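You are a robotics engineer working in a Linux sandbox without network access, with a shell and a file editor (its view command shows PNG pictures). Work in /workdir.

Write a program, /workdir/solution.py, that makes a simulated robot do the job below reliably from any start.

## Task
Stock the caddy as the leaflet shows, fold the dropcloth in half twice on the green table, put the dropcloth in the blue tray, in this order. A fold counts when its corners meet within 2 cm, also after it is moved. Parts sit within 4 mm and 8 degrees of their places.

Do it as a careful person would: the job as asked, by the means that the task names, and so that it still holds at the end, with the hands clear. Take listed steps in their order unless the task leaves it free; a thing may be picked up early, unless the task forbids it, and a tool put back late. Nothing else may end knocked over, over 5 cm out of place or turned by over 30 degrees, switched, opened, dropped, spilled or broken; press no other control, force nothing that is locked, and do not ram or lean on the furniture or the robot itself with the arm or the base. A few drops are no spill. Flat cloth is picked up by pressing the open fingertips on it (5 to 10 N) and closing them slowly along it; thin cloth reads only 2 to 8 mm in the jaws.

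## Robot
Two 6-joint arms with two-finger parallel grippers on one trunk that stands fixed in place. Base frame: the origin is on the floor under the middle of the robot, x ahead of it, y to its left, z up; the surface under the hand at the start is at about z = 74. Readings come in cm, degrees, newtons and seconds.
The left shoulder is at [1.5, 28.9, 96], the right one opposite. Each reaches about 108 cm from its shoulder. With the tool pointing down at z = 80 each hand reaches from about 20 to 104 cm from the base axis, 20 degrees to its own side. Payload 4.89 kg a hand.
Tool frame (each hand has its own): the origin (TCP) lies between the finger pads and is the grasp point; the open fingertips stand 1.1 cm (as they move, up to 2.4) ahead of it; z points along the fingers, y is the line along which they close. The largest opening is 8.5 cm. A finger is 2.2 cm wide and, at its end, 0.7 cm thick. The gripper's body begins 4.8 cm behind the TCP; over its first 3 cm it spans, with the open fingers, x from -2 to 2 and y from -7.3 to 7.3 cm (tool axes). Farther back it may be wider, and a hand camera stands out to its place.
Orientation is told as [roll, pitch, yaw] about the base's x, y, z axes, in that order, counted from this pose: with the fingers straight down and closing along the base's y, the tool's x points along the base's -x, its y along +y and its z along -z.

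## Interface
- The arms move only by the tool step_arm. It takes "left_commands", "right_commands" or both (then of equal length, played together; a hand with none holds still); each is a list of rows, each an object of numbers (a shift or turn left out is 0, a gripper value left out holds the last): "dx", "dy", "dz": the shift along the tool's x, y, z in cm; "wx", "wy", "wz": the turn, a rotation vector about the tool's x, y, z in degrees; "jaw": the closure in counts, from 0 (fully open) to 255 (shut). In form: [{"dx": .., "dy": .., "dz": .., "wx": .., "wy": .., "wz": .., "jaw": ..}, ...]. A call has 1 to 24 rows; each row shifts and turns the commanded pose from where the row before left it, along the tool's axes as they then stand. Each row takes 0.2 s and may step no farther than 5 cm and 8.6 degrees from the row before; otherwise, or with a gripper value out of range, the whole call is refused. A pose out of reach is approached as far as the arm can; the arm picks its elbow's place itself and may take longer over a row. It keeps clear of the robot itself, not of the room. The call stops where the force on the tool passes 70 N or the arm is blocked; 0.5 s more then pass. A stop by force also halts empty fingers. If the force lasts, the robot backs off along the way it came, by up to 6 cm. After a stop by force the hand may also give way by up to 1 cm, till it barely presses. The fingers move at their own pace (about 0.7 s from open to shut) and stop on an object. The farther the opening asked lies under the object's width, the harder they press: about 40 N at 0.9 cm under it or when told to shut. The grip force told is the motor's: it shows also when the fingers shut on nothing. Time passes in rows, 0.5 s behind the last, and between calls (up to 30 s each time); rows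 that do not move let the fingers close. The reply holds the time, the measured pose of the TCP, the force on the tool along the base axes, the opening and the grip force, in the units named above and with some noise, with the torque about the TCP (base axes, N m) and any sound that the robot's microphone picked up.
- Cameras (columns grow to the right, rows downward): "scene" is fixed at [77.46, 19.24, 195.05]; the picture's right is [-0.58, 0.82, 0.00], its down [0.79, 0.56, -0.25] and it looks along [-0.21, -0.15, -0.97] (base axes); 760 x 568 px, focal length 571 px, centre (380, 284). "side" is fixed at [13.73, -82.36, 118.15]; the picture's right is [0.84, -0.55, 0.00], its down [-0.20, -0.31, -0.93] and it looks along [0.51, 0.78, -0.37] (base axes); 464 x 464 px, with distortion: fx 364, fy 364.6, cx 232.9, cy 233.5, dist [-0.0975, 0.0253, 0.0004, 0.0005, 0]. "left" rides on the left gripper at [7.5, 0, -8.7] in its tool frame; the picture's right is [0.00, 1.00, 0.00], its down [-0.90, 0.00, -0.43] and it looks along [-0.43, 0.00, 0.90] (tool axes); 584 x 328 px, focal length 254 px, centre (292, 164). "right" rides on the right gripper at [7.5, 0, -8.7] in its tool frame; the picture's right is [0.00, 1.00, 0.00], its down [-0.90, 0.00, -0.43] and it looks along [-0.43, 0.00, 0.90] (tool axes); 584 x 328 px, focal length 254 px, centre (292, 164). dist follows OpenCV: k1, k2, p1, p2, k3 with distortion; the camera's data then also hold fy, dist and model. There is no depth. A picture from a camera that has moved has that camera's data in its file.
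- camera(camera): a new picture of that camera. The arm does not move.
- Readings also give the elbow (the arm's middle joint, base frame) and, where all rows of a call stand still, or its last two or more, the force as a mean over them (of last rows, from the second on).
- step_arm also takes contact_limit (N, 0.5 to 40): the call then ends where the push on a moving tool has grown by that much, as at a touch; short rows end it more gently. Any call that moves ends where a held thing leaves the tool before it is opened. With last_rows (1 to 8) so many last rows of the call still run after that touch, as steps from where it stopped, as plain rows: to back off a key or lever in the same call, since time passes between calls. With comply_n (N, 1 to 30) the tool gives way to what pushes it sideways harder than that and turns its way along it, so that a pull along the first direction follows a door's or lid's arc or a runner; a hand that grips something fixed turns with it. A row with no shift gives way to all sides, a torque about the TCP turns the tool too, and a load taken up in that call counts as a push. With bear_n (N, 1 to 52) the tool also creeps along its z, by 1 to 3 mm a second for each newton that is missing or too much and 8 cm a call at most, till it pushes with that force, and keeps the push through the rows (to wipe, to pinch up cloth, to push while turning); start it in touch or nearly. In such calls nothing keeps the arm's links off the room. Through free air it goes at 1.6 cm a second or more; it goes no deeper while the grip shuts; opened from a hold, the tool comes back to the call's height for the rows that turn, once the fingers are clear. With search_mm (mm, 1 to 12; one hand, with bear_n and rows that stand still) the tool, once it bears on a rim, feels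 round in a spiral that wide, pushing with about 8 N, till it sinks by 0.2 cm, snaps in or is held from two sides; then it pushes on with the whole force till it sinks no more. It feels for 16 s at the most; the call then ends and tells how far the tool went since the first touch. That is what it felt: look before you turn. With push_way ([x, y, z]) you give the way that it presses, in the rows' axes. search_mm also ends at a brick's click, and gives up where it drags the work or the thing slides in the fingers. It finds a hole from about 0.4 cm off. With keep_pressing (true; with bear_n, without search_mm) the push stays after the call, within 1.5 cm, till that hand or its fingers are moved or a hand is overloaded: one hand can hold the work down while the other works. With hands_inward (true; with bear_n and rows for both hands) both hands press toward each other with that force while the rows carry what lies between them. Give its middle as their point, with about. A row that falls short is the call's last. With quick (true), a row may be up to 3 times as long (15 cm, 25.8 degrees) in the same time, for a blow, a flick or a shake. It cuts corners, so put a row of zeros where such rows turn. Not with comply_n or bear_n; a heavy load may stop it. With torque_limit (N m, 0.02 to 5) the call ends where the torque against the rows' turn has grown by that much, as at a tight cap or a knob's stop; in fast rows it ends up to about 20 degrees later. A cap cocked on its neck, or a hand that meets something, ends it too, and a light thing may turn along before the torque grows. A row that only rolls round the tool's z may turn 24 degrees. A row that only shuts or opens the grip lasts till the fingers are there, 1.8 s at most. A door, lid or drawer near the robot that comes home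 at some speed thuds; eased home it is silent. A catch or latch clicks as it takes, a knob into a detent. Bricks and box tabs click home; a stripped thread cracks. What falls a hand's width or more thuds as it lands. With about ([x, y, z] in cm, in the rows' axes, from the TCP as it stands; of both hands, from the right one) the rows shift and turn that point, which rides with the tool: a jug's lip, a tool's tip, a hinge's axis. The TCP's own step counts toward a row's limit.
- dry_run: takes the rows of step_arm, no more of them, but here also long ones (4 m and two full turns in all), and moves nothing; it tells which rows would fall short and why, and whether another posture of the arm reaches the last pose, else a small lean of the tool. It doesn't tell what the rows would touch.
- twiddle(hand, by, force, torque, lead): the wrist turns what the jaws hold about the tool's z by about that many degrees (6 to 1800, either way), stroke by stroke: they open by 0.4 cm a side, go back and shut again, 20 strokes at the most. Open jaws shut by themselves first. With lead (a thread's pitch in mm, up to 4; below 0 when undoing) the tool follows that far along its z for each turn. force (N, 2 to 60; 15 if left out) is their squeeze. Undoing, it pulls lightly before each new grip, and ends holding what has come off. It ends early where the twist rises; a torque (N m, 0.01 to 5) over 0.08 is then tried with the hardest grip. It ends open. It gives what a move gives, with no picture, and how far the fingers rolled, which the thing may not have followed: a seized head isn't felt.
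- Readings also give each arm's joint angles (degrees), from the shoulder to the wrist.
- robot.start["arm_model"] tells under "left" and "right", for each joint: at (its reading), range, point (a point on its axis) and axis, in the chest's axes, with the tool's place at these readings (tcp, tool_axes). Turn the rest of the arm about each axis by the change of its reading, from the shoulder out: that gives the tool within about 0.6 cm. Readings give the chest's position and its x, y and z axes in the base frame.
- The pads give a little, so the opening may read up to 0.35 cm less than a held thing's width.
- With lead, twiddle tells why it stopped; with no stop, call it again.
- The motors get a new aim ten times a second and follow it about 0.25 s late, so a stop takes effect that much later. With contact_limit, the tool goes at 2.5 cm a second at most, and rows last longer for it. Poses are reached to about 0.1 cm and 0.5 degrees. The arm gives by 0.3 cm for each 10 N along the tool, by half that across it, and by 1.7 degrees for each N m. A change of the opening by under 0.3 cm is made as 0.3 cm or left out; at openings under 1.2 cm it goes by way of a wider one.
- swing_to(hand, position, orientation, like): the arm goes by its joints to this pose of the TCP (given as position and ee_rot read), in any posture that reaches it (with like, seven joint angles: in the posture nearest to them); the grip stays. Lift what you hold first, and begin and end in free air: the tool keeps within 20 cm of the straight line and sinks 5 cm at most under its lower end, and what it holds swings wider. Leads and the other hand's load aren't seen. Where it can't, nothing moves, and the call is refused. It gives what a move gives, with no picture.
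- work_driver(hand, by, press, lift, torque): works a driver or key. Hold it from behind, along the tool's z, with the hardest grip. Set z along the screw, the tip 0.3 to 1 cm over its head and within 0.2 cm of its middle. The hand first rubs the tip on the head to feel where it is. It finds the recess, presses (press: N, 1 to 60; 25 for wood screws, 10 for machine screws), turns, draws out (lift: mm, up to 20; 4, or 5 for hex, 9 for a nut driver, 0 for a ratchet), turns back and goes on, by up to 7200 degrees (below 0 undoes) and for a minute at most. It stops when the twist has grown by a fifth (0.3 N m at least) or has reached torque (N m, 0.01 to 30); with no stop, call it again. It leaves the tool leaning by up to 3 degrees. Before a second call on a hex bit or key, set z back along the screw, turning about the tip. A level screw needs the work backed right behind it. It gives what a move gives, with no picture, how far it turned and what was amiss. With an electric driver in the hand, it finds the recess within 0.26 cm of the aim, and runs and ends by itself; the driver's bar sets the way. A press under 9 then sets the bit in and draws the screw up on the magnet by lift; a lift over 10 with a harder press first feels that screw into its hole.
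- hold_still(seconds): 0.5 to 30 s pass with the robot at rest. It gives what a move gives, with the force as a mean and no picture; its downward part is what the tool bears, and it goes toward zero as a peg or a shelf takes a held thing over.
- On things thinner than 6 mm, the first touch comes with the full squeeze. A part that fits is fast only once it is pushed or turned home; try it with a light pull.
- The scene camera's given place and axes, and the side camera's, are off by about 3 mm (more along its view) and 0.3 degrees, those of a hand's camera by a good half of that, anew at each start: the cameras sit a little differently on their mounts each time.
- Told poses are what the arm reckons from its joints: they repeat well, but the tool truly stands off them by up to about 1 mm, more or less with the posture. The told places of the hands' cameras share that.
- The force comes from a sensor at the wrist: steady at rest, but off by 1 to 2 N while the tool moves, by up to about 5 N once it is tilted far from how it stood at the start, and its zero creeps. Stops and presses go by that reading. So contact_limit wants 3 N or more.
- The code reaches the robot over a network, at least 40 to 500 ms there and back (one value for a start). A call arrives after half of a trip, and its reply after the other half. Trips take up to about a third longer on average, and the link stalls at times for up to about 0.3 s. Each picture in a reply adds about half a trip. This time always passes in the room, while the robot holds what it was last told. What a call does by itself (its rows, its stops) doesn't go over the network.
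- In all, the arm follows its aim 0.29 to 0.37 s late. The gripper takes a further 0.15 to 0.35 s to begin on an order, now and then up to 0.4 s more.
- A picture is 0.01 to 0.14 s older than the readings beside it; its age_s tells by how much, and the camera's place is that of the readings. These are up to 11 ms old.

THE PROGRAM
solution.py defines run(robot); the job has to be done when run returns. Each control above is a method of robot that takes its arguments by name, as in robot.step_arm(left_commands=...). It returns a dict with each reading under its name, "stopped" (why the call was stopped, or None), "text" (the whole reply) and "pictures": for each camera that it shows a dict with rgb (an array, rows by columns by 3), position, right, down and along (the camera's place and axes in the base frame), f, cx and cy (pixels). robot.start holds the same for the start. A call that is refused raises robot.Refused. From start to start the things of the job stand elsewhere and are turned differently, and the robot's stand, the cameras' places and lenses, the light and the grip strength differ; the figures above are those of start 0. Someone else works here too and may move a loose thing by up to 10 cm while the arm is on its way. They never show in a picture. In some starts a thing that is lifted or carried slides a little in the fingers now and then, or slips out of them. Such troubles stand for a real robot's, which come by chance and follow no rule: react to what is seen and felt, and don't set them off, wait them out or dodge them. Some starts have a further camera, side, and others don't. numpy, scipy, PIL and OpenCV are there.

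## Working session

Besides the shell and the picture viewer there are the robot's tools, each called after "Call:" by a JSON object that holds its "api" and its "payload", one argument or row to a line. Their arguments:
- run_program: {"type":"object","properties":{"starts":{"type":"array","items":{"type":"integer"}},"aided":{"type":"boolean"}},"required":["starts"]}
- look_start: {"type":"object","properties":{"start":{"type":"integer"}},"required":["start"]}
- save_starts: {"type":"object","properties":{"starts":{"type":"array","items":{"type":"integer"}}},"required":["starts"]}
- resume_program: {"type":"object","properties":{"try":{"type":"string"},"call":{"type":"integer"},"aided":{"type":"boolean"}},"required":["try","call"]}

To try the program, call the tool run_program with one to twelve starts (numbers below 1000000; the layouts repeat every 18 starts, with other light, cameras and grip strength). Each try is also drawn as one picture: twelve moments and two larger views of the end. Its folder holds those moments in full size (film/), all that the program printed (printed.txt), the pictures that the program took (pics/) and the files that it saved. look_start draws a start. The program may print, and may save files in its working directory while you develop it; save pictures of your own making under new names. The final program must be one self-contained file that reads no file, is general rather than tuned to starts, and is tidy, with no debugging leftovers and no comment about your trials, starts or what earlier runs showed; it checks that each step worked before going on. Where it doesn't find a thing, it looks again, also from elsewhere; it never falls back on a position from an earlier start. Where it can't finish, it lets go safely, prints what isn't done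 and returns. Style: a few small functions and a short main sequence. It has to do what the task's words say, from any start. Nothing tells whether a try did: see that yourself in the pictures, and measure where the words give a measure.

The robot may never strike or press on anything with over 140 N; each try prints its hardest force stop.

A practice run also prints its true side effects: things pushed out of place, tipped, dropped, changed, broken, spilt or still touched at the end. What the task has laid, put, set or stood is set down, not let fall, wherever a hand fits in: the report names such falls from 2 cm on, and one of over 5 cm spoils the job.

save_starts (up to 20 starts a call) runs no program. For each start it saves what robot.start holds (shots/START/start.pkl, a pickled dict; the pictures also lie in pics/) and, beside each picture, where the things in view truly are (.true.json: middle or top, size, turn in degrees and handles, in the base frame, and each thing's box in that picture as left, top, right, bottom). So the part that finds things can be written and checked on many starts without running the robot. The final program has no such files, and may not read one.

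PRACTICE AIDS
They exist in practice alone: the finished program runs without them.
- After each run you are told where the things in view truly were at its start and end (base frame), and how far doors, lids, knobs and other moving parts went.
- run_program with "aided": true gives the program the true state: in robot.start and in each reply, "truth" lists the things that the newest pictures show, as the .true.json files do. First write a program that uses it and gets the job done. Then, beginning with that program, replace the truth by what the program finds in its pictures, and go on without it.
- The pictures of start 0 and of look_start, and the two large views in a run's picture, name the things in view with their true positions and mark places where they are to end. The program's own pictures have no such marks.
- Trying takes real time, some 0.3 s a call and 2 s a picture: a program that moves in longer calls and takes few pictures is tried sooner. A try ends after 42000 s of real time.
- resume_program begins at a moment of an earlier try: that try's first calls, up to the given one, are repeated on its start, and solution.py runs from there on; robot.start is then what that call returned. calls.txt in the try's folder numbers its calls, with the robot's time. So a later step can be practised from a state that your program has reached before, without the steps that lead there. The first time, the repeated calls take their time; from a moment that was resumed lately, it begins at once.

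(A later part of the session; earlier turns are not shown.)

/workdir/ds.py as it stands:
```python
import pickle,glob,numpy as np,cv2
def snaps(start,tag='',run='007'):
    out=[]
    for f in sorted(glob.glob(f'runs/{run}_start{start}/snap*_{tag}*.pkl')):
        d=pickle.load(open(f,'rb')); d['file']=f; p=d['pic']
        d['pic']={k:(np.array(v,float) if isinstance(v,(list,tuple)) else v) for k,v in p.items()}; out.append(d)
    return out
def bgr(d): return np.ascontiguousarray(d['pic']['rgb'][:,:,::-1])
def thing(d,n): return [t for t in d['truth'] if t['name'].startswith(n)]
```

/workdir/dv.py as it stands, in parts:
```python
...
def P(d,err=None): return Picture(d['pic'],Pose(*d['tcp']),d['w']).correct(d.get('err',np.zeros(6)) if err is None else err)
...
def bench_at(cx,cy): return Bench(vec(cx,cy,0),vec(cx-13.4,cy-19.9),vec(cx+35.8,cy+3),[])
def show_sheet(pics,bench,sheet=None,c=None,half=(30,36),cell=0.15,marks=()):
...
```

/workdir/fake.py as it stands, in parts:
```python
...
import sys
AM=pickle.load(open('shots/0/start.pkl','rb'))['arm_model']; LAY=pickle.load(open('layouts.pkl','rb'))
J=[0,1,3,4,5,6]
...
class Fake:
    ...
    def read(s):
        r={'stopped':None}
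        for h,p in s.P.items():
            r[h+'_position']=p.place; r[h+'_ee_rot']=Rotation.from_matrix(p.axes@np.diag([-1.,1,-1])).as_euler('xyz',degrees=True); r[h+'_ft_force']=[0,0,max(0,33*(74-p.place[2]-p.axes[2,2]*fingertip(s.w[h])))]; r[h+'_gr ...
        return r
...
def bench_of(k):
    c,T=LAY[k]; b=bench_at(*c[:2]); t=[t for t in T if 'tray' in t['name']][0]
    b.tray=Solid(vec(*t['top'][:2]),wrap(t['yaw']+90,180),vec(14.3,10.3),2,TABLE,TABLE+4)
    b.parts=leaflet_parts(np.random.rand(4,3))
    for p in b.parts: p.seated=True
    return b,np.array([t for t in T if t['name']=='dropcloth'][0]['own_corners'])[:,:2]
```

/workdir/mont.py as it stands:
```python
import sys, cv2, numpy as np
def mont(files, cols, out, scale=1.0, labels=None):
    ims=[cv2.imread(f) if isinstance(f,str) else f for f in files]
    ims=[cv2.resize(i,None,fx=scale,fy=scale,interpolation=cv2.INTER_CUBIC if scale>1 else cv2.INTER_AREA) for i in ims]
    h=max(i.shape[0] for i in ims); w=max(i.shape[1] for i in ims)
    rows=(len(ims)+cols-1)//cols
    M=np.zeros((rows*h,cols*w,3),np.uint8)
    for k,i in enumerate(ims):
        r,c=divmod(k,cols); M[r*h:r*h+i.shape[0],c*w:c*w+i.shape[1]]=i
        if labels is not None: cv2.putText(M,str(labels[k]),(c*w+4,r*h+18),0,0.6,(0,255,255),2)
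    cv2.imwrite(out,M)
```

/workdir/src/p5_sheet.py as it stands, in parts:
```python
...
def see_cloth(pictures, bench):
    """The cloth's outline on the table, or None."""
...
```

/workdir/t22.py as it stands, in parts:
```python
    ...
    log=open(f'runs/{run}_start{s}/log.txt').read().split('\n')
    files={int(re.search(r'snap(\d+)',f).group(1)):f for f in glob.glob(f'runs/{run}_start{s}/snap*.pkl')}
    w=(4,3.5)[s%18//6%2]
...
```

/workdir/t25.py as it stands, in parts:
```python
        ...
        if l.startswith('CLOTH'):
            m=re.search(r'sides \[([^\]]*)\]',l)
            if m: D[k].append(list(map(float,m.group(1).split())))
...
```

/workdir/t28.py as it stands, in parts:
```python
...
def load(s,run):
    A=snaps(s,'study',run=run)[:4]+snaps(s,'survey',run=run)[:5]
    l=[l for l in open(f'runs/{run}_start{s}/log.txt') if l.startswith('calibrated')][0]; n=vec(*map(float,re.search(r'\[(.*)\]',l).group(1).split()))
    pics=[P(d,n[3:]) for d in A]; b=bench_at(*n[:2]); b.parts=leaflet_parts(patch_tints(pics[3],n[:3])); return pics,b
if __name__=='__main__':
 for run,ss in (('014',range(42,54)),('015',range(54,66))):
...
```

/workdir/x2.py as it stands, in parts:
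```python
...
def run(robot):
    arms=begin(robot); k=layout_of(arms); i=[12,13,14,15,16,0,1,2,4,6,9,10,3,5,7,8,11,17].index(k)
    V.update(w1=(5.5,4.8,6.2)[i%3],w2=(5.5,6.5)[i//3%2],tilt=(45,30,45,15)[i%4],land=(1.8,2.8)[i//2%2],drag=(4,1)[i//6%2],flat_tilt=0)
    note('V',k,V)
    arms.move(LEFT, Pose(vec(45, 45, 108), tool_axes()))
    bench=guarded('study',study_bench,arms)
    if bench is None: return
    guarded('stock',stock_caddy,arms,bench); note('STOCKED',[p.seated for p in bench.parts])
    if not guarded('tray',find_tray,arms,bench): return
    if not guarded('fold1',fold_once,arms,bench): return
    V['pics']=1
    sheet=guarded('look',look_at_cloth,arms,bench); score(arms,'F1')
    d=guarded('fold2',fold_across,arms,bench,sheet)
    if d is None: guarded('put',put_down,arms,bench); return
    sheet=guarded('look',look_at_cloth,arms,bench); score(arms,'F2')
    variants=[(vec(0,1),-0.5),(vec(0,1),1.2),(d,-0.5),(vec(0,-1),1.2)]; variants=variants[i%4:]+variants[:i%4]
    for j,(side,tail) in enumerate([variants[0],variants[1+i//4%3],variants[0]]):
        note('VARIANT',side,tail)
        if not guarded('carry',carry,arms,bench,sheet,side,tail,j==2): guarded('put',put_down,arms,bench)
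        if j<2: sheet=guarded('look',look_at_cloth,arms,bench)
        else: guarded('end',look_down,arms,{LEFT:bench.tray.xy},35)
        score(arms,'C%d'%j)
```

Call:
{"api": "run_program", "payload": {
  "starts": [66,67,68,69,70,72,73,74,76,78,81,82],
  "aided": true
}}

```text
start 66: the program ran to its end; ended at 740 s after 706 calls; force stops 0; side effects: none; picture: runs/016_start66/film.png
truly, at the start (base frame, cm): sage sample pot middle [68.1, -45.7, 76.9], turned -83.0 degrees; brick sample pot middle [58.9, -24.9, 76.9], turned 162.0 degrees; slate sample pot middle [67.9, -58.6, 76.9], turned 162.0 degrees; trim sample pot middle [75.9, -20.6, 76.9], turned -85.0 degrees; mini roller sleeve middle [78.1, -48.9, 79.0], turned -22.0 degrees; mini roller sleeve middle [85.8, -42.2, 79.0], turned -23.0 degrees; painter tape roll middle [74.4, -32.0, 75.8], turned -138.0 degrees; wall filler bottle middle [87.1, -54.5, 79.0], turned 5.0 degrees; sanding block middle [84.2, -61.5, 77.3], turned -102.0 degrees; dropcloth middle [60.7, -3.6, 76.3], its own corners [[55.5, -0.4, 74.1], [64.1, -16.4, 75.8], [62.9, 1.3, 80.8], [59.6, 11.7, 74.1]], 19% lying open; green table top [75.5, -5.0, 74.0], turned -90.0 degrees; blue tray top [61.5, 36.6, 74.4], turned -90.0 degrees; paint caddy middle [54.0, -48.0, 77.0], turned -90.0 degrees; blue tray middle [61.5, 36.6, 76.0], turned -90.0 degrees
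truly, at the end (base frame, cm): sage sample pot middle [49.4, -38.3, 77.8], turned -83.0 degrees; brick sample pot middle [49.4, -44.8, 77.8], turned -162.0 degrees; slate sample pot middle [49.5, -51.3, 77.8], turned -159.0 degrees; trim sample pot middle [49.4, -57.6, 77.8], turned -125.0 degrees; mini roller sleeve middle [60.8, -38.2, 79.9], turned -21.0 degrees; mini roller sleeve middle [55.0, -38.2, 79.9], turned -23.0 degrees; painter tape roll middle [58.2, -48.0, 76.7], turned -177.0 degrees; wall filler bottle middle [57.9, -48.0, 79.9], turned 5.0 degrees; sanding block middle [57.7, -58.0, 78.2], turned -90.0 degrees; dropcloth middle [72.7, -4.6, 75.0], its own corners [[86.1, 16.8, 74.1], [63.3, -22.8, 77.0], [80.8, -10.3, 75.2], [60.0, 0.5, 74.1]], 33% lying open; green table top [75.5, -5.0, 74.0], turned -90.0 degrees; blue tray top [61.5, 36.6, 74.4], turned -90.0 degrees; blue tray middle [61.5, 36.6, 76.0], turned -90.0 degrees
tape roll: the fingers did not get hold of it
opening the cloth: the cloth is not in the fingers
opening the cloth: the next corner does not show
opening the cloth: there is no room to handle the cloth
opening the cloth: the next corner does not show
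EXC fold1 the cloth could not be opened

start 67: the program ran to its end; ended at 652 s after 546 calls; force stops 0; side effects: none; picture: runs/016_start67/film.png
truly, at the start (base frame, cm): sage sample pot middle [53.7, -51.2, 76.9], turned -55.0 degrees; brick sample pot middle [55.1, -35.7, 76.9], turned 90.0 degrees; slate sample pot middle [55.7, -62.3, 76.9], turned -66.0 degrees; trim sample pot middle [44.4, -24.2, 76.9], turned 35.0 degrees; mini roller sleeve middle [54.8, -44.6, 79.0], turned -90.0 degrees; mini roller sleeve middle [46.3, -65.0, 79.0], turned 6.0 degrees; painter tape roll middle [69.2, -39.9, 75.8], turned 76.0 degrees; wall filler bottle middle [70.1, -55.3, 79.0], turned 140.0 degrees; sanding block middle [62.5, -56.7, 77.3], turned -10.0 degrees; dropcloth middle [46.6, -7.5, 76.5], its own corners [[41.6, -5.0, 74.1], [50.2, -20.0, 76.9], [43.0, -5.8, 80.5], [43.9, 8.2, 74.1]], 16% lying open; green table top [60.5, -5.0, 74.0], turned -90.0 degrees; blue tray top [55.4, 34.7, 74.4], turned -87.0 degrees; paint caddy middle [39.0, -48.0, 77.0], turned -90.0 degrees; leaflet middle [85.2, -45.0, 97.3], turned -90.0 degrees
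truly, at the end (base frame, cm): sage sample pot middle [34.2, -38.4, 77.8], turned -54.0 degrees; brick sample pot middle [34.3, -44.9, 77.8], turned 129.0 degrees; slate sample pot middle [34.3, -51.3, 77.8], turned -105.0 degrees; trim sample pot middle [34.3, -57.6, 77.8], turned -5.0 degrees; mini roller sleeve middle [45.6, -38.2, 79.9], turned -91.0 degrees; mini roller sleeve middle [39.8, -38.2, 79.9], turned 7.0 degrees; painter tape roll middle [43.0, -48.0, 76.7], turned 32.0 degrees; wall filler bottle middle [42.8, -48.0, 79.9], turned 140.0 degrees; sanding block middle [42.7, -58.0, 78.2], turned -89.0 degrees; dropcloth middle [72.6, 0.1, 75.5], its own corners [[75.3, 11.9, 79.8], [60.4, 13.6, 74.2], [75.2, 8.3, 76.6], [69.5, -13.2, 74.1]], 25% lying open; green table top [60.5, -5.0, 74.0], turned -90.0 degrees; blue tray top [55.4, 34.7, 74.4], turned -87.0 degrees; leaflet middle [85.2, -45.0, 97.3], turned -90.0 degrees; blue tray middle [55.4, 34.7, 76.0], turned -87.0 degrees
opening the cloth: the next corner does not show
opening the cloth: there is no room to handle the cloth
EXC fold1 the cloth could not be opened

start 68: the program ran to its end; ended at 641 s after 520 calls; force stops 0; side effects: none; picture: runs/016_start68/film.png
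truly, at the start (base frame, cm): sage sample pot middle [64.0, -36.5, 76.9], turned -168.0 degrees; brick sample pot middle [69.7, -6.3, 76.9], turned 108.0 degrees; slate sample pot middle [68.5, -46.7, 76.9], turned -114.0 degrees; trim sample pot middle [50.6, -4.1, 77.0], turned -57.0 degrees; mini roller sleeve middle [72.7, -22.2, 79.0], turned -166.0 degrees; mini roller sleeve middle [73.1, -34.4, 79.0], turned 19.0 degrees; painter tape roll middle [81.6, -24.8, 75.8], turned 88.0 degrees; wall filler bottle middle [80.6, -37.5, 79.0], turned 49.0 degrees; sanding block middle [81.3, -48.1, 77.3], turned 130.0 degrees; dropcloth middle [56.6, 7.1, 76.5], its own corners [[51.0, 8.2, 74.1], [57.1, -4.2, 74.1], [58.3, 15.6, 80.3], [53.5, 22.3, 74.1]], 18% lying open; green table top [70.5, 10.0, 74.0], turned -90.0 degrees; blue tray top [61.6, 54.1, 74.4], turned -95.0 degrees; paint caddy middle [49.0, -33.0, 77.0], turned -90.0 degrees; leaflet middle [95.2, -30.0, 97.3], turned -90.0 degrees
truly, at the end (base frame, cm): sage sample pot middle [44.2, -23.3, 77.8], turned -168.0 degrees; brick sample pot middle [44.2, -29.8, 77.8], turned 146.0 degrees; slate sample pot middle [44.2, -36.2, 77.8], turned -153.0 degrees; trim sample pot middle [44.2, -42.5, 77.8], turned -18.0 degrees; mini roller sleeve middle [55.6, -23.2, 79.9], turned -166.0 degrees; mini roller sleeve middle [49.8, -23.2, 79.9], turned 18.0 degrees; painter tape roll middle [53.0, -33.1, 76.7], turned 89.0 degrees; wall filler bottle middle [52.8, -33.0, 79.9], turned 48.0 degrees; sanding block middle [52.7, -42.9, 78.2], turned 90.0 degrees; dropcloth middle [65.8, 10.2, 76.4], its own corners [[55.2, 17.4, 74.1], [69.5, 4.2, 74.1], [66.6, 12.2, 74.7], [71.7, 17.8, 74.1]], 17%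 lying open; green table top [70.5, 10.0, 74.0], turned -90.0 degrees; blue tray top [61.6, 54.1, 74.4], turned -95.0 degrees; paint caddy middle [48.9, -33.0, 77.0], turned -90.0 degrees
sample pot: the fingers did not get hold of it
opening the cloth: the next corner does not show
opening the cloth: there is no room to handle the cloth
opening the cloth: there is no room to handle the cloth
EXC fold1 the cloth could not be opened

start 69: the program ran to its end; ended at 494 s after 415 calls; force stops 0; side effects: none; picture: runs/016_start69/film.png
truly, at the start (base frame, cm): sage sample pot middle [53.5, -52.0, 76.9], turned -102.0 degrees; brick sample pot middle [43.7, -21.4, 76.9], turned 145.0 degrees; slate sample pot middle [58.2, -63.5, 76.9], turned 108.0 degrees; trim sample pot middle [52.5, -41.1, 76.9], turned -87.0 degrees; mini roller sleeve middle [61.7, -52.2, 79.0], turned 19.0 degrees; mini roller sleeve middle [69.6, -44.3, 79.0], turned 167.0 degrees; painter tape roll middle [66.5, -28.0, 75.8], turned -4.0 degrees; wall filler bottle middle [46.2, -30.7, 79.0], turned 15.0 degrees; sanding block middle [68.4, -59.4, 77.3], turned 93.0 degrees; dropcloth middle [53.8, -5.1, 76.3], its own corners [[47.9, -2.6, 74.1], [58.5, -17.2, 76.6], [57.8, 0.0, 80.8], [51.4, 10.1, 74.1]], 18% lying open; green table top [60.5, -5.0, 74.0], turned -90.0 degrees; blue tray top [58.5, 35.7, 74.4], turned -111.0 degrees; paint caddy middle [39.0, -48.0, 77.0], turned -90.0 degrees
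truly, at the end (base frame, cm): sage sample pot middle [53.5, -52.0, 76.9], turned -102.0 degrees; brick sample pot middle [43.9, -21.4, 76.9], turned 146.0 degrees; slate sample pot middle [58.2, -63.5, 76.9], turned 108.0 degrees; trim sample pot middle [52.5, -41.1, 76.9], turned -87.0 degrees; mini roller sleeve middle [61.7, -52.2, 79.0], turned 19.0 degrees; mini roller sleeve middle [69.6, -44.3, 79.0], turned 167.0 degrees; painter tape roll middle [43.1, -47.8, 76.7], turned -39.0 degrees; wall filler bottle middle [46.2, -30.7, 79.0], turned 15.0 degrees; sanding block middle [42.9, -57.9, 78.2], turned 90.0 degrees; dropcloth middle [53.3, -9.4, 76.9], its own corners [[57.3, -4.1, 75.2], [54.2, -4.2, 78.3], [62.0, -5.4, 79.8], [53.2, -7.3, 78.2]], 12% lying open; green table top [60.5, -5.0, 74.0], turned -90.0 degrees; blue tray top [58.5, 35.7, 74.4], turned -111.0 degrees; paint caddy middle [39.0, -48.0, 77.0], turned -90.0 degrees
filler bottle: it was not found
filler bottle: it was not found
filler bottle: it was not found
filler bottle: it was not found
filler bottle: it was not found
filler bottle: it was not found
filler bottle: it was not found
EXC stock the filler bottle is not in the caddy
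opening the cloth: there is no room to handle the cloth
opening the cloth: the cloth does not lie where it was drawn
opening the cloth: the cloth does not lie where it was drawn
EXC fold1 the cloth could not be opened

start 70: the program ran to its end; ended at 626 s after 480 calls; force stops 0; side effects: none; picture: runs/016_start70/film.png
truly, at the start (base frame, cm): sage sample pot middle [77.9, -35.4, 76.9], turned 81.0 degrees; brick sample pot middle [60.9, -20.0, 76.9], turned -135.0 degrees; slate sample pot middle [58.2, -53.2, 76.9], turned -73.0 degrees; trim sample pot middle [58.5, -34.0, 76.9], turned -88.0 degrees; mini roller sleeve middle [64.7, -33.6, 79.0], turned 10.0 degrees; mini roller sleeve middle [62.2, -44.2, 79.0], turned 53.0 degrees; painter tape roll middle [73.5, -19.2, 75.8], turned -45.0 degrees; wall filler bottle middle [72.3, -45.4, 79.0], turned -125.0 degrees; sanding block middle [74.5, -52.6, 77.3], turned -96.0 degrees; dropcloth middle [57.4, 9.1, 76.3], its own corners [[52.7, 13.0, 74.1], [60.1, -3.6, 75.5], [59.4, 13.4, 79.8], [61.6, 23.8, 74.1]], 18% lying open; green table top [65.5, 5.0, 74.0], turned -90.0 degrees; blue tray top [63.0, 45.2, 74.4], turned -84.0 degrees; paint caddy middle [44.0, -38.0, 77.0], turned -90.0 degrees; leaflet middle [90.2, -35.0, 97.3], turned -90.0 degrees
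truly, at the end (base frame, cm): sage sample pot middle [39.4, -28.4, 77.8], turned 81.0 degrees; brick sample pot middle [39.4, -34.8, 77.8], turned -99.0 degrees; slate sample pot middle [39.4, -41.2, 77.8], turned -33.0 degrees; trim sample pot middle [39.3, -47.5, 77.8], turned -45.0 degrees; mini roller sleeve middle [50.7, -28.2, 79.9], turned 9.0 degrees; mini roller sleeve middle [45.0, -28.2, 79.9], turned 53.0 degrees; painter tape roll middle [47.9, -37.9, 76.7], turned -9.0 degrees; wall filler bottle middle [47.9, -38.0, 79.9], turned -124.0 degrees; sanding block middle [47.7, -48.0, 78.2], turned -90.0 degrees; dropcloth middle [62.5, 10.2, 75.4], its own corners [[50.2, 17.3, 74.1], [60.6, 5.2, 75.3], [56.4, -4.2, 74.1], [78.1, 27.3, 75.0]], 32% lying open; green table top [65.5, 5.0, 74.0], turned -90.0 degrees; blue tray top [63.0, 45.2, 74.4], turned -84.0 degrees; paint caddy middle [44.0, -38.0, 77.0], turned -90.0 degrees; blue tray middle [63.0, 45.2, 76.0], turned -84.0 degrees
opening the cloth: the next corner does not show
opening the cloth: the next corner does not show
opening the cloth: the cloth is not in the fingers
opening the cloth: the cloth is not in the fingers
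EXC fold1 the cloth could not be opened

start 72: the program ran to its end; ended at 759 s after 510 calls; force stops 0; side effects: none; picture: runs/016_start72/film.png
truly, at the start (base frame, cm): sage sample pot middle [59.9, -31.9, 76.9], turned -70.0 degrees; brick sample pot middle [48.3, -10.2, 76.9], turned 37.0 degrees; slate sample pot middle [57.9, -43.5, 76.9], turned -97.0 degrees; trim sample pot middle [60.3, -16.9, 76.9], turned -137.0 degrees; mini roller sleeve middle [73.2, -24.8, 79.0], turned -162.0 degrees; mini roller sleeve middle [66.7, -29.7, 79.0], turned 116.0 degrees; painter tape roll middle [73.8, -6.6, 75.8], turned 66.0 degrees; wall filler bottle middle [74.0, -31.1, 79.0], turned -97.0 degrees; sanding block middle [69.6, -43.8, 77.3], turned -82.0 degrees; dropcloth middle [63.3, 17.6, 76.4], its own corners [[59.6, 22.4, 74.1], [62.1, 4.3, 76.0], [65.2, 19.8, 81.4], [68.7, 32.1, 74.1]], 18% lying open; blue tray top [59.7, 51.0, 74.4], turned -72.0 degrees; leaflet middle [90.2, -25.0, 97.3], turned -90.0 degrees; paint caddy middle [44.0, -28.0, 77.0], turned -90.0 degrees; blue tray middle [59.7, 51.0, 76.0], turned -72.0 degrees
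truly, at the end (base frame, cm): sage sample pot middle [39.4, -18.4, 77.8], turned -70.0 degrees; brick sample pot middle [39.4, -24.8, 77.8], turned 134.0 degrees; slate sample pot middle [39.4, -31.2, 77.8], turned -57.0 degrees; trim sample pot middle [39.4, -37.6, 77.8], turned -176.0 degrees; mini roller sleeve middle [50.8, -18.2, 79.9], turned -164.0 degrees; mini roller sleeve middle [45.0, -18.1, 79.9], turned 116.0 degrees; painter tape roll middle [48.0, -27.8, 76.7], turned 31.0 degrees; wall filler bottle middle [48.0, -28.0, 79.9], turned -67.0 degrees; sanding block middle [47.8, -37.9, 78.2], turned -90.0 degrees; dropcloth middle [62.0, 15.0, 75.3], its own corners [[68.5, 33.7, 74.1], [52.9, 0.7, 74.1], [66.2, 8.9, 77.2], [61.8, 17.5, 75.2]], 25% lying open; green table top [65.5, 15.0, 74.0], turned -90.0 degrees; blue tray top [59.7, 51.0, 74.4], turned -72.0 degrees; blue tray middle [59.7, 51.0, 76.0], turned -72.0 degrees; leaflet middle [90.2, -25.0, 97.3], turned -90.0 degrees
opening the cloth: the next corner does not show
opening the cloth: the next corner does not show
opening the cloth: the cloth is not in the fingers
opening the cloth: the next corner does not show
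EXC fold1 the cloth could not be opened

start 73: the program ran to its end; ended at 840 s after 522 calls; force stops 0; side effects: none; picture: runs/016_start73/film.png
truly, at the start (base frame, cm): sage sample pot middle [69.3, -24.1, 76.9], turned -86.0 degrees; brick sample pot middle [68.1, -12.9, 76.9], turned -115.0 degrees; slate sample pot middle [62.1, -40.6, 76.9], turned 175.0 degrees; trim sample pot middle [54.9, 2.7, 76.9], turned 17.0 degrees; mini roller sleeve middle [75.9, -20.7, 79.0], turned 54.0 degrees; mini roller sleeve middle [82.8, -26.9, 79.0], turned 124.0 degrees; painter tape roll middle [79.8, -11.1, 75.8], turned 84.0 degrees; wall filler bottle middle [68.6, -35.5, 79.0], turned 122.0 degrees; sanding block middle [83.3, -37.1, 77.3], turned -59.0 degrees; dropcloth middle [62.2, 21.7, 76.6], its own corners [[56.7, 23.7, 74.1], [67.2, 9.9, 77.1], [59.5, 19.9, 81.2], [57.9, 36.1, 74.1]], 17% lying open; green table top [75.5, 20.0, 74.0], turned -90.0 degrees; blue tray top [74.7, 66.8, 74.4], turned -86.0 degrees; paint caddy middle [54.0, -23.0, 77.0], turned -90.0 degrees; leaflet middle [100.2, -20.0, 97.3], turned -90.0 degrees
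truly, at the end (base frame, cm): sage sample pot middle [49.2, -13.4, 77.8], turned -86.0 degrees; brick sample pot middle [49.3, -19.9, 77.8], turned -77.0 degrees; slate sample pot middle [49.3, -26.3, 77.8], turned -146.0 degrees; trim sample pot middle [49.4, -32.6, 77.8], turned 57.0 degrees; mini roller sleeve middle [60.7, -13.2, 79.9], turned 54.0 degrees; mini roller sleeve middle [54.9, -13.2, 79.9], turned 128.0 degrees; painter tape roll middle [58.0, -23.1, 76.7], turned 85.0 degrees; wall filler bottle middle [57.9, -23.0, 79.9], turned 122.0 degrees; sanding block middle [57.8, -33.0, 78.2], turned -90.0 degrees; dropcloth middle [72.7, 21.4, 75.0], its own corners [[63.3, 3.7, 74.1], [83.6, 33.8, 74.8], [56.7, 26.5, 74.8], [73.9, 12.3, 75.4]], 37% lying open; green table top [75.5, 20.0, 74.0], turned -90.0 degrees; blue tray top [74.7, 66.8, 74.4], turned -86.0 degrees
opening the cloth: the next corner does not show
opening the cloth: there is no room to handle the cloth
opening the cloth: the next corner does not show
opening the cloth: the next corner does not show
EXC fold1 the cloth could not be opened

start 74: the program ran to its end; ended at 715 s after 545 calls; force stops 0; side effects: none; picture: runs/016_start74/film.png
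truly, at the start (base frame, cm): sage sample pot middle [47.9, -30.3, 76.9], turned -136.0 degrees; brick sample pot middle [49.2, -11.1, 76.9], turned 178.0 degrees; slate sample pot middle [50.1, -38.1, 76.9], turned 96.0 degrees; trim sample pot middle [47.9, -18.2, 76.9], turned -13.0 degrees; mini roller sleeve middle [58.2, -12.5, 79.0], turned -138.0 degrees; mini roller sleeve middle [44.1, 4.2, 79.0], turned 161.0 degrees; painter tape roll middle [63.4, 0.7, 75.8], turned 41.0 degrees; wall filler bottle middle [64.7, -21.7, 79.0], turned -90.0 degrees; sanding block middle [65.2, -38.6, 77.3], turned 66.0 degrees; dropcloth middle [41.0, 19.3, 76.4], its own corners [[37.4, 23.8, 74.1], [37.7, 7.0, 76.5], [43.6, 22.1, 81.9], [46.9, 33.7, 74.1]], 17% lying open; green table top [55.5, 20.0, 74.0], turned -90.0 degrees; blue tray top [51.0, 58.6, 74.4], turned -110.0 degrees; leaflet middle [79.4, -19.5, 97.3], turned -90.0 degrees; paint caddy middle [34.0, -23.0, 77.0], turned -90.0 degrees
truly, at the end (base frame, cm): sage sample pot middle [29.4, -13.3, 77.8], turned -135.0 degrees; brick sample pot middle [29.4, -19.8, 77.8], turned -172.0 degrees; slate sample pot middle [29.5, -26.1, 77.8], turned 56.0 degrees; trim sample pot middle [29.5, -32.6, 77.8], turned -47.0 degrees; mini roller sleeve middle [34.9, -13.1, 79.9], turned -135.0 degrees; mini roller sleeve middle [40.7, -13.1, 79.9], turned 161.0 degrees; painter tape roll middle [37.9, -23.0, 76.7], turned 83.0 degrees; wall filler bottle middle [37.9, -23.0, 79.9], turned -89.0 degrees; sanding block middle [37.9, -32.9, 78.2], turned 90.0 degrees; dropcloth middle [50.2, 23.7, 75.4], its own corners [[43.3, 13.3, 74.3], [63.2, 42.3, 74.1], [38.9, 32.2, 74.1], [51.1, 14.9, 76.0]], 28%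 lying open; green table top [55.5, 20.0, 74.0], turned -90.0 degrees; blue tray top [51.0, 58.6, 74.4], turned -110.0 degrees; blue tray middle [51.0, 58.6, 76.0], turned -110.0 degrees; paint caddy middle [34.0, -23.0, 77.0], turned -90.0 degrees; leaflet middle [79.4, -19.5, 97.3], turned -90.0 degrees
roller sleeve: stopped in row 7 (right hand): the held thing left the tool; the commanded pose is now the measured one
sample pot: the fingers did not get hold of it
opening the cloth: there is no room to handle the cloth
opening the cloth: the next corner does not show
opening the cloth: the next corner does not show
opening the cloth: the cloth is not in the fingers
EXC fold1 the cloth could not be opened

start 76: the program ran to its end; ended at 779 s after 633 calls; force stops 0; side effects: none; picture: runs/016_start76/film.png
truly, at the start (base frame, cm): sage sample pot middle [55.9, -41.2, 76.9], turned 38.0 degrees; brick sample pot middle [55.1, -27.1, 76.9], turned -128.0 degrees; slate sample pot middle [45.4, -47.2, 76.9], turned -135.0 degrees; trim sample pot middle [50.7, -0.5, 77.0], turned 97.0 degrees; mini roller sleeve middle [53.3, -18.8, 79.0], turned 82.0 degrees; mini roller sleeve middle [65.1, -37.7, 79.0], turned 99.0 degrees; painter tape roll middle [69.2, -6.0, 75.8], turned 137.0 degrees; wall filler bottle middle [71.3, -24.0, 79.0], turned -5.0 degrees; sanding block middle [72.5, -36.1, 77.3], turned -26.0 degrees; dropcloth middle [54.5, 12.5, 76.6], its own corners [[50.1, 16.3, 74.1], [51.8, 0.8, 74.0], [51.4, 13.9, 81.2], [55.1, 27.4, 74.1]], 15% lying open; blue tray top [52.3, 53.8, 74.4], turned -92.0 degrees; paint caddy middle [39.0, -28.0, 77.0], turned -90.0 degrees; leaflet middle [85.6, -24.9, 97.3],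 turned -90.0 degrees
truly, at the end (base frame, cm): sage sample pot middle [34.5, -18.3, 77.8], turned 38.0 degrees; brick sample pot middle [34.4, -24.9, 77.8], turned -88.0 degrees; slate sample pot middle [34.4, -31.3, 77.8], turned -96.0 degrees; trim sample pot middle [34.5, -37.6, 77.8], turned 137.0 degrees; mini roller sleeve middle [45.9, -18.2, 79.9], turned 82.0 degrees; mini roller sleeve middle [40.0, -18.2, 79.9], turned 100.0 degrees; painter tape roll middle [43.2, -27.9, 76.7], turned 100.0 degrees; wall filler bottle middle [43.0, -28.1, 79.9], turned -6.0 degrees; sanding block middle [42.9, -38.1, 78.2], turned -90.0 degrees; dropcloth middle [49.8, 59.4, 76.9], its own corners [[60.6, 53.5, 74.7], [52.1, 51.2, 74.6], [48.3, 57.9, 75.1], [56.3, 67.0, 76.5]], 18% lying open; green table top [60.5, 15.0, 74.0], turned -90.0 degrees; blue tray top [52.3, 53.8, 74.4], turned -92.0 degrees; blue tray middle [52.3, 53.8, 76.0], turned -92.0 degrees; paint caddy middle [39.0, -28.0, 77.0], turned -90.0 degrees
F1 3.5 36.0
F2 7.7 8.6
C0 6.5 8.4
C1 9.3 15.0
C2 12.2 16.5

start 78: the program ran to its end; ended at 830 s after 568 calls; force stops 0; side effects: none; picture: runs/016_start78/film.png
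truly, at the start (base frame, cm): sage sample pot middle [79.0, -34.2, 76.9], turned -96.0 degrees; brick sample pot middle [78.4, -3.1, 76.9], turned -39.0 degrees; slate sample pot middle [68.1, -28.6, 76.9], turned 62.0 degrees; trim sample pot middle [81.2, -13.4, 76.9], turned 123.0 degrees; mini roller sleeve middle [69.1, -48.5, 79.0], turned -9.0 degrees; mini roller sleeve middle [67.7, -38.9, 79.0], turned 109.0 degrees; painter tape roll middle [80.8, -24.0, 75.8], turned 98.0 degrees; wall filler bottle middle [86.0, -41.3, 79.0], turned -22.0 degrees; sanding block middle [77.9, -47.1, 77.3], turned -83.0 degrees; dropcloth middle [64.2, 5.4, 76.4], its own corners [[59.7, 8.9, 74.1], [66.9, -7.6, 76.5], [63.9, 8.5, 82.3], [66.5, 20.8, 74.1]], 17% lying open; green table top [75.5, 10.0, 74.0], turned -90.0 degrees; blue tray top [72.7, 48.2, 74.4], turned -84.0 degrees; leaflet middle [100.2, -30.0, 97.3], turned -90.0 degrees; paint caddy middle [54.0, -33.0, 77.0], turned -90.0 degrees
truly, at the end (base frame, cm): sage sample pot middle [49.4, -23.4, 77.8], turned -97.0 degrees; brick sample pot middle [49.5, -29.9, 77.8], turned -1.0 degrees; slate sample pot middle [49.3, -36.3, 77.8], turned 98.0 degrees; trim sample pot middle [49.5, -42.6, 77.8], turned 83.0 degrees; mini roller sleeve middle [55.0, -23.2, 79.9], turned -9.0 degrees; mini roller sleeve middle [60.8, -23.2, 79.9], turned 109.0 degrees; painter tape roll middle [57.9, -33.0, 76.7], turned 109.0 degrees; wall filler bottle middle [58.0, -32.9, 79.9], turned -22.0 degrees; sanding block middle [57.9, -42.9, 78.2], turned -90.0 degrees; dropcloth middle [73.9, 12.1, 74.4], its own corners [[49.0, 29.6, 74.1], [90.5, 25.1, 74.2], [88.1, 0.6, 76.7], [52.4, -5.0, 74.1]], 82% lying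 open; green table top [75.5, 10.0, 74.0], turned -90.0 degrees; blue tray top [72.7, 48.2, 74.4], turned -84.0 degrees; leaflet middle [100.2, -30.0, 97.3], turned -90.0 degrees; blue tray middle [72.7, 48.2, 76.0], turned -84.0 degrees
opening the cloth: the next corner does not show
EXC fold1 the cloth could not be opened

start 81: the program ran to its end; ended at 636 s after 523 calls; force stops 0; side effects: none; picture: runs/016_start81/film.png
truly, at the start (base frame, cm): sage sample pot middle [63.9, -44.5, 76.9], turned -82.0 degrees; brick sample pot middle [62.7, -25.7, 76.9], turned -73.0 degrees; slate sample pot middle [77.9, -40.7, 76.9], turned -144.0 degrees; trim sample pot middle [62.5, -36.9, 76.9], turned -89.0 degrees; mini roller sleeve middle [56.3, -20.1, 79.0], turned -177.0 degrees; mini roller sleeve middle [71.1, -41.9, 79.0], turned 88.0 degrees; painter tape roll middle [75.5, -26.8, 75.8], turned 81.0 degrees; wall filler bottle middle [64.9, -53.0, 79.0], turned -131.0 degrees; sanding block middle [80.3, -51.8, 77.3], turned -87.0 degrees; dropcloth middle [57.1, 9.8, 76.6], its own corners [[53.9, 14.6, 74.1], [57.0, -3.5, 75.8], [60.6, 13.6, 81.4], [60.2, 24.1, 74.1]], 16% lying open; green table top [70.5, 5.0, 74.0], turned -90.0 degrees; blue tray top [56.4, 42.6, 74.4], turned -79.0 degrees; paint caddy middle [49.0, -38.0, 77.0], turned -90.0 degrees
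truly, at the end (base frame, cm): sage sample pot middle [44.4, -28.4, 77.8], turned -81.0 degrees; brick sample pot middle [44.4, -34.8, 77.8], turned -33.0 degrees; slate sample pot middle [44.4, -41.1, 77.8], turned 176.0 degrees; trim sample pot middle [44.4, -47.5, 77.8], turned -129.0 degrees; mini roller sleeve middle [55.8, -28.2, 79.9], turned -176.0 degrees; mini roller sleeve middle [49.9, -28.2, 79.9], turned 88.0 degrees; painter tape roll middle [53.1, -37.9, 76.7], turned 45.0 degrees; wall filler bottle middle [52.9, -37.9, 79.9], turned -131.0 degrees; sanding block middle [52.9, -48.0, 78.2], turned -90.0 degrees; dropcloth middle [54.7, 40.7, 76.9], its own corners [[59.0, 36.6, 74.5], [56.6, 31.9, 76.0], [52.5, 37.8, 74.5], [56.1, 36.7, 74.7]], 16% lying open; green table top [70.5, 5.0, 74.0], turned -90.0 degrees; blue tray top [56.4, 42.6, 74.4], turned -79.0 degrees; blue tray middle [56.4, 42.6, 76.0], turned -79.0 degrees; paint caddy middle [49.0, -38.0, 77.0], turned -90.0 degrees
F1 1.4 36.5
F2 7.9 10.9
C0 9.5 15.5
C1 4.7 9.7
C2 5.0 7.3

start 82: the program ran to its end; ended at 696 s after 553 calls; force stops 0; side effects: none; picture: runs/016_start82/film.png
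truly, at the start (base frame, cm): sage sample pot middle [83.5, -36.1, 76.9], turned 153.0 degrees; brick sample pot middle [68.6, -10.1, 76.9], turned -163.0 degrees; slate sample pot middle [71.1, -48.7, 76.9], turned -86.0 degrees; trim sample pot middle [67.7, -24.3, 76.9], turned 96.0 degrees; mini roller sleeve middle [81.5, -26.5, 79.0], turned -78.0 degrees; mini roller sleeve middle [70.7, -42.5, 79.0], turned -163.0 degrees; painter tape roll middle [80.5, -14.7, 75.8], turned -16.0 degrees; wall filler bottle middle [86.0, -42.9, 79.0], turned -107.0 degrees; sanding block middle [78.7, -55.6, 77.3], turned -99.0 degrees; dropcloth middle [62.7, 3.1, 76.7], its own corners [[57.6, 5.8, 74.1], [66.3, -9.1, 77.0], [58.5, 1.2, 80.3], [58.3, 16.8, 74.1]], 15% lying open; green table top [75.5, 5.0, 74.0], turned -90.0 degrees; blue tray top [62.4, 39.1, 74.4], turned -73.0 degrees; paint caddy middle [54.0, -38.0, 77.0], turned -90.0 degrees; blue tray middle [62.4, 39.1, 76.0], turned -73.0 degrees; leaflet middle [100.2, -35.0, 97.3], turned -90.0 degrees
truly, at the end (base frame, cm): sage sample pot middle [49.4, -28.4, 77.8], turned 153.0 degrees; brick sample pot middle [49.3, -34.9, 77.8], turned -125.0 degrees; slate sample pot middle [49.5, -41.2, 77.8], turned -46.0 degrees; trim sample pot middle [49.3, -47.6, 77.8], turned 136.0 degrees; mini roller sleeve middle [60.7, -28.2, 79.9], turned -75.0 degrees; mini roller sleeve middle [54.9, -28.3, 79.9], turned -163.0 degrees; painter tape roll middle [57.9, -38.1, 76.7], turned -21.0 degrees; wall filler bottle middle [57.9, -38.0, 79.9], turned -107.0 degrees; sanding block middle [57.8, -48.0, 78.2], turned -90.0 degrees; dropcloth middle [60.4, 34.3, 76.3], its own corners [[49.3, 37.3, 74.5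], [72.9, 32.1, 76.0], [54.8, 43.9, 75.2], [55.1, 23.4, 75.3]], 28% lying open; green table top [75.5, 5.0, 74.0], turned -90.0 degrees; blue tray top [62.4, 39.1, 74.4], turned -73.0 degrees; blue tray middle [62.4, 39.1, 76.0], turned -73.0 degrees; paint caddy middle [54.0, -38.0, 77.0], turned -90.0 degrees
sample pot: it was not found
F1 3.6 35.6
F2 16.1 18.6
C0 13.2 18.3
C1 14.0 17.9
C2 19.8 24.2
```

```bash
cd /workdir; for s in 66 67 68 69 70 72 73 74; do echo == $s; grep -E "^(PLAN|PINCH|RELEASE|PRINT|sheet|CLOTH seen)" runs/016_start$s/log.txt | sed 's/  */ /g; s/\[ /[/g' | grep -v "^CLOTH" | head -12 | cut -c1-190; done
```

```text
== 66
PRINT tape roll: the fingers did not get hold of it
sheet 320.81 True (([62.87 -16.08] 0.53) ([59.89 11.16] 1.16) ([68.65 6.85] 0.95)) False
PLAN trailing_plans ([60.55 -12.64]) -84.66 0.00 ([59.6 -16.59]) ([91.75 10.14 91.59])
PINCH ((l [60.55 -12.64] [-0.56 0.83] 1.01 13.70))
sheet 309.28 False (([70.03 -12.53] 0.56) ([59.63 -4.02] 0.26) ([79.76 -5.72] 0.88)) False
PLAN stretching_plans ([92.11 10.01] [63.77 -3.66]) 64.26 34.92 () ([83.11 8.27 82.47] [83.11 -26.25 82.47])
PINCH ((r [63.77 -3.66] [1. 0.09] 0.00 17.20))
PRINT opening the cloth: the cloth is not in the fingers
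RELEASE ((l [74.11 -6.99] 7.00 1.01))
sheet 381.37 True (([71.22 9.89] 1.17) ([57.63 -4.3 ] 0.68) ([83.91 -11.18] 0.48)) False
PLAN trailing_plans ([61.7 -5.12]) 50.70 0.00 ([59.6 -16.59]) ([91.75 10.14 91.59])
PINCH ((l [61.7 -5.12] [0.98 -0.2 ] 0.61 16.50))
== 67
sheet 270.20 True (([49.93 -19.58] 0.46) ([40.88 -16.45] 1.18)) False
PLAN trailing_plans ([47.39 -16.29]) -88.39 0.00 ([44.38 -16.62]) ([76.89 9.98 91.47])
PINCH ((l [47.39 -16.29] [-0.61 0.79] 0.27 16.90))
sheet 173.52 False () False
PLAN stretching_plans ([76.89 9.98] [53.86 -7.99]) 52.03 32.83 () ([67.89 7.19 82.47] [67.89 -25.24 82.47])
PINCH ((r [53.86 -7.99] [0.95 -0.32] 0.24 40.20))
RELEASE ((l [67.89 7.19] 6.00 0.27))
sheet 272.21 False (([65.05 -29.9 ] 1.17) ([51.18 -25.09] 0.76) ([64.5 -17.67] 0.88) ([64.47 4. ] 0.81)) False
PRINT opening the cloth: the next corner does not show
RELEASE ((r [58.89 -7.02] 7.00 0.24))
sheet 225.15 True (([73.07 12.45] 1.01)) False
PLAN trailing_plans ([70.81 8.97]) -17.63 0.00 ([44.38 -16.62]) ([76.89 9.98 91.47])
== 68
PRINT sample pot: the fingers did not get hold of it
sheet 312.77 True (([53.4 22.12] 0.98) ([60.93 -4.62] 0.98)) False
PLAN trailing_plans ([53.61 17.97]) -53.68 0.00 ([54.33 -1.54]) ([86.84 25.05 91.47])
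PINCH ((l [53.61 17.97] [0.05 -1. ] 0.24 22.70))
sheet 107.72 False (([73.02 15.89] 0.92) ([66.22 6.14] 0.80)) False
PLAN stretching_plans ([86.84 25.05] [68.23 9.78]) 50.62 28.37 () ([77.84 20.04 82.47] [77.84 -7.93 82.47])
PINCH ((r [68.23 9.78] [0.48 0.88] 0.32 2.60))
RELEASE ((l [77.84 20.04] 6.00 0.24))
sheet 142.60 False (([64.21 3.36] 0.52) ([74.02 -0.72] 0.78)) False
PRINT opening the cloth: the next corner does not show
RELEASE ((r [68.84 8.05] 7.00 0.32))
sheet 319.48 True (([79.66 19.61] 0.56) ([75.29 22.91] 0.70)) False
== 69
PRINT filler bottle: it was not found
PRINT filler bottle: it was not found
PRINT filler bottle: it was not found
PRINT filler bottle: it was not found
PRINT filler bottle: it was not found
PRINT filler bottle: it was not found
PRINT filler bottle: it was not found
sheet 290.87 True (([58.53 -16.99] 0.93) ([51.39 9.75] 1.05) ([47.72 6.8 ] 1.15) ([59.93 5.91] 1.03) ([64.21 -4.18] 1.06)) False
PLAN trailing_plans ([51.76 5.82]) 52.93 0.00 ([44.44 -16.53]) ([76.95 10.07 91.47])
PINCH ((l [51.76 5.82] [0.97 -0.24] 0.25 34.90))
sheet 116.35 False (([65.51 -5. ] 0.91)) False
PLAN stretching_plans ([76.95 10.07] [54.64 -6.42]) 53.53 31.54 () ([67.95 6.64 82.47] [67.95 -24.5 82.47])
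== 70
sheet 308.14 True (([59.39 -3.38] 0.56) ([56.27 23.59] 1.06)) False
PLAN trailing_plans ([56.96 -0.02]) -86.62 0.00 ([49.53 -6.54]) ([82.04 20.05 91.47])
PINCH ((l [56.96 -0.02] [-0.59 0.81] 0.40 24.20))
sheet 209.53 False (([69.47 3.6 ] 0.72) ([55.47 14.47] 0.42)) False
PLAN stretching_plans ([82.04 20.05] [59.32 12.92]) 72.57 28.14 () ([73.04 14.92 82.47] [73.04 -12.82 82.47])
PINCH ((r [59.32 12.92] [0.93 -0.37] 0.76 22.70))
RELEASE ((l [73.04 14.92] 6.00 0.36))
sheet 115.92 False (([69.62 -18.17] 0.38) ([62.56 -3.3 ] 0.37) ([59.99 -17.46] 0.10) ([69.28 -5.53] 0.91)) False
PRINT opening the cloth: the next corner does not show
RELEASE ((r [64.04 3.05] 7.00 0.72))
sheet 374.52 True (([55.19 12.78] 1.02) ([77.74 11.95] 1.07)) False
PLAN trailing_plans ([54.73 -1.51]) -7.59 0.00 ([49.53 -6.54]) ([82.04 20.05 91.47])
== 72
sheet 302.98 True (([63.62 31.58] 1.09) ([61.26 4.86] 0.58) ([68.68 31.98] 1.14)) False
PLAN trailing_plans ([66.74 28.85]) -99.48 0.00 ([49.44 3.4 ]) ([81.95 29.99 91.47])
PINCH ((l [66.74 28.85] [0.75 -0.66] 0.24 25.40))
sheet 457.74 False (([49.69 0.94] 0.21) ([70.19 14.91] 1.04)) False
PLAN stretching_plans ([81.95 29.99] [52.88 3.59]) 47.75 42.03 () ([72.95 31.81 82.47] [72.95 -9.82 82.47])
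PINCH ((r [52.88 3.59] [0.77 0.64] 0.24 25.80))
RELEASE ((l [72.95 31.81] 6.00 0.24))
sheet 520.20 False (([44.6 25.7] 0.75) ([68.71 18.41] 0.84) ([68.79 -2.93] 0.95)) False
PRINT opening the cloth: the next corner does not show
RELEASE ((r [63.95 9.89] 7.00 0.24))
sheet 656.39 True (([61.34 -4.14] 0.58) ([69.61 36.19] 0.91) ([78.72 31.26] 0.76)) False
PLAN trailing_plans ([48.66 20.04]) -109.60 0.00 ([49.44 3.4 ]) ([81.95 29.99 91.47])
== 73
sheet 292.43 True (([67.38 10. ] 1.02) ([67.94 33.12] 0.70) ([58.34 11.52] 0.85)) False
PLAN trailing_plans ([64.78 13.23]) -89.52 0.00 ([59.49 8.39]) ([92. 34.99 91.47])
PINCH ((l [64.78 13.23] [-0.63 0.78] 0.52 37.40))
sheet 202.63 False (([69.82 15.43] 0.45) ([79.66 19.16] 0.91)) False
PLAN stretching_plans ([92. 34.99] [70.6 19.5]) 54.11 30.38 () ([83. 30.98 82.47] [83. 1. 82.47])
PINCH ((r [70.6 19.5] [0.19 0.98] 0.40 23.00))
RELEASE ((l [83. 30.98] 6.00 0.48))
sheet 54.45 False (([79.5 8.29] 0.65)) False
PRINT opening the cloth: the next corner does not show
RELEASE ((r [74. 17.99] 7.11 0.40))
sheet 303.58 True () False
PLAN trailing_plans ([84.61 32.19]) -61.30 0.00 ([59.49 8.39]) ([92. 34.99 91.47])
== 74
PRINT roller sleeve: stopped in row 7 (right hand): the held thing left the tool; the commanded pose is now the measured one
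PRINT sample pot: the fingers did not get hold of it
sheet 288.88 True (([37.85 7.11] 0.82) ([46.55 33.26] 1.03) ([41.94 33.29] 1.16) ([31.63 13.31] 0.84)) False
PLAN trailing_plans ([37.57 11.26]) -54.56 0.00 ([39.43 8.43]) ([71.93 35.03 91.47])
PINCH ((l [37.57 11.26] [-0.07 1. ] 0.45 21.10))
sheet 154.28 False (([50.6 11.32] 1.18) ([59.81 19.07] 0.93) ([45.43 18.66] 0.90)) False
PLAN stretching_plans ([71.93 35.03] [49.89 15.41]) 48.34 33.10 () ([62.93 32.37 82.47] [62.93 -0.32 82.47])
PINCH ((r [49.89 15.41] [-0.17 0.99] 0.24 34.10))
RELEASE ((l [62.93 32.37] 6.00 0.29))
sheet 356.03 False (([58.63 -3.9 ] 0.55) ([39.53 -1.37] 0.33) ([58.53 6.87] 0.96)) False
PRINT opening the cloth: there is no room to handle the cloth
RELEASE ((r [53.93 15.89] 7.00 0.24))
```

```bash
cd /workdir; cat > t32.py <<'E'
exec(open('dv.py').read())
import sys,re
LAY=pickle.load(open('layouts.pkl','rb'))
def states(s,run):
    b=bench_at(*LAY[s%18][0][:2]); out=[]; cur=[]
    log=open(f'runs/{run}_start{s}/log.txt').read().split('\n')
    files={int(re.search(r'snap(\d+)',f).group(1)):f for f in glob.glob(f'runs/{run}_start{s}/snap*.pkl')}
    for l in log:
        if l.startswith('  snap') and 'look_down' in l: cur.append(int(l.split()[1]))
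        elif l.startswith('tray'): cur=[]
        elif l.startswith('sheet'): out.append([cur,[],'']); cur=[]
        elif l.startswith('PLAN') and out:
            out[-1][1]=[vec(*map(float,m.split())) for m in re.findall(r'\[([^\]]*)\]',l[:l.index(')')])]; out[-1][2]=l.split()[1][:7]
    return b,[([pickle.load(open(files[k],'rb')) for k in ks],m,n) for ks,m,n in out]
if __name__=='__main__':
    rows=[]; lo,hi=map(int,sys.argv[2].split('-')); cell=float(sys.argv[3])
    for s in map(int,sys.argv[4:]):
        b,St=states(s,sys.argv[1]); ims=[]
        for ds,marks,name in St[lo:hi]:
            pics=[P(d) for d in ds]; sh=see_cloth(pics,b); c=[t for d in ds for t in thing(d,'dropcloth')]
            ims.append(show_sheet(pics,b,sh,c[0]['own_corners'] if c else None,half=(30,32),cell=cell,marks=marks)); cv2.putText(ims[-1],f'{s} {name}',(4,30),0,0.45,(255,255,255))
        ims+=[ims[0]*0]*(hi-lo-len(ims)); rows.append(np.hstack(ims))
    cv2.imwrite('v/a.png',np.vstack(rows))
E
python3 t32.py 016 0-7 0.25 66 67 68 70 72 73
```

```text
(no output)
```

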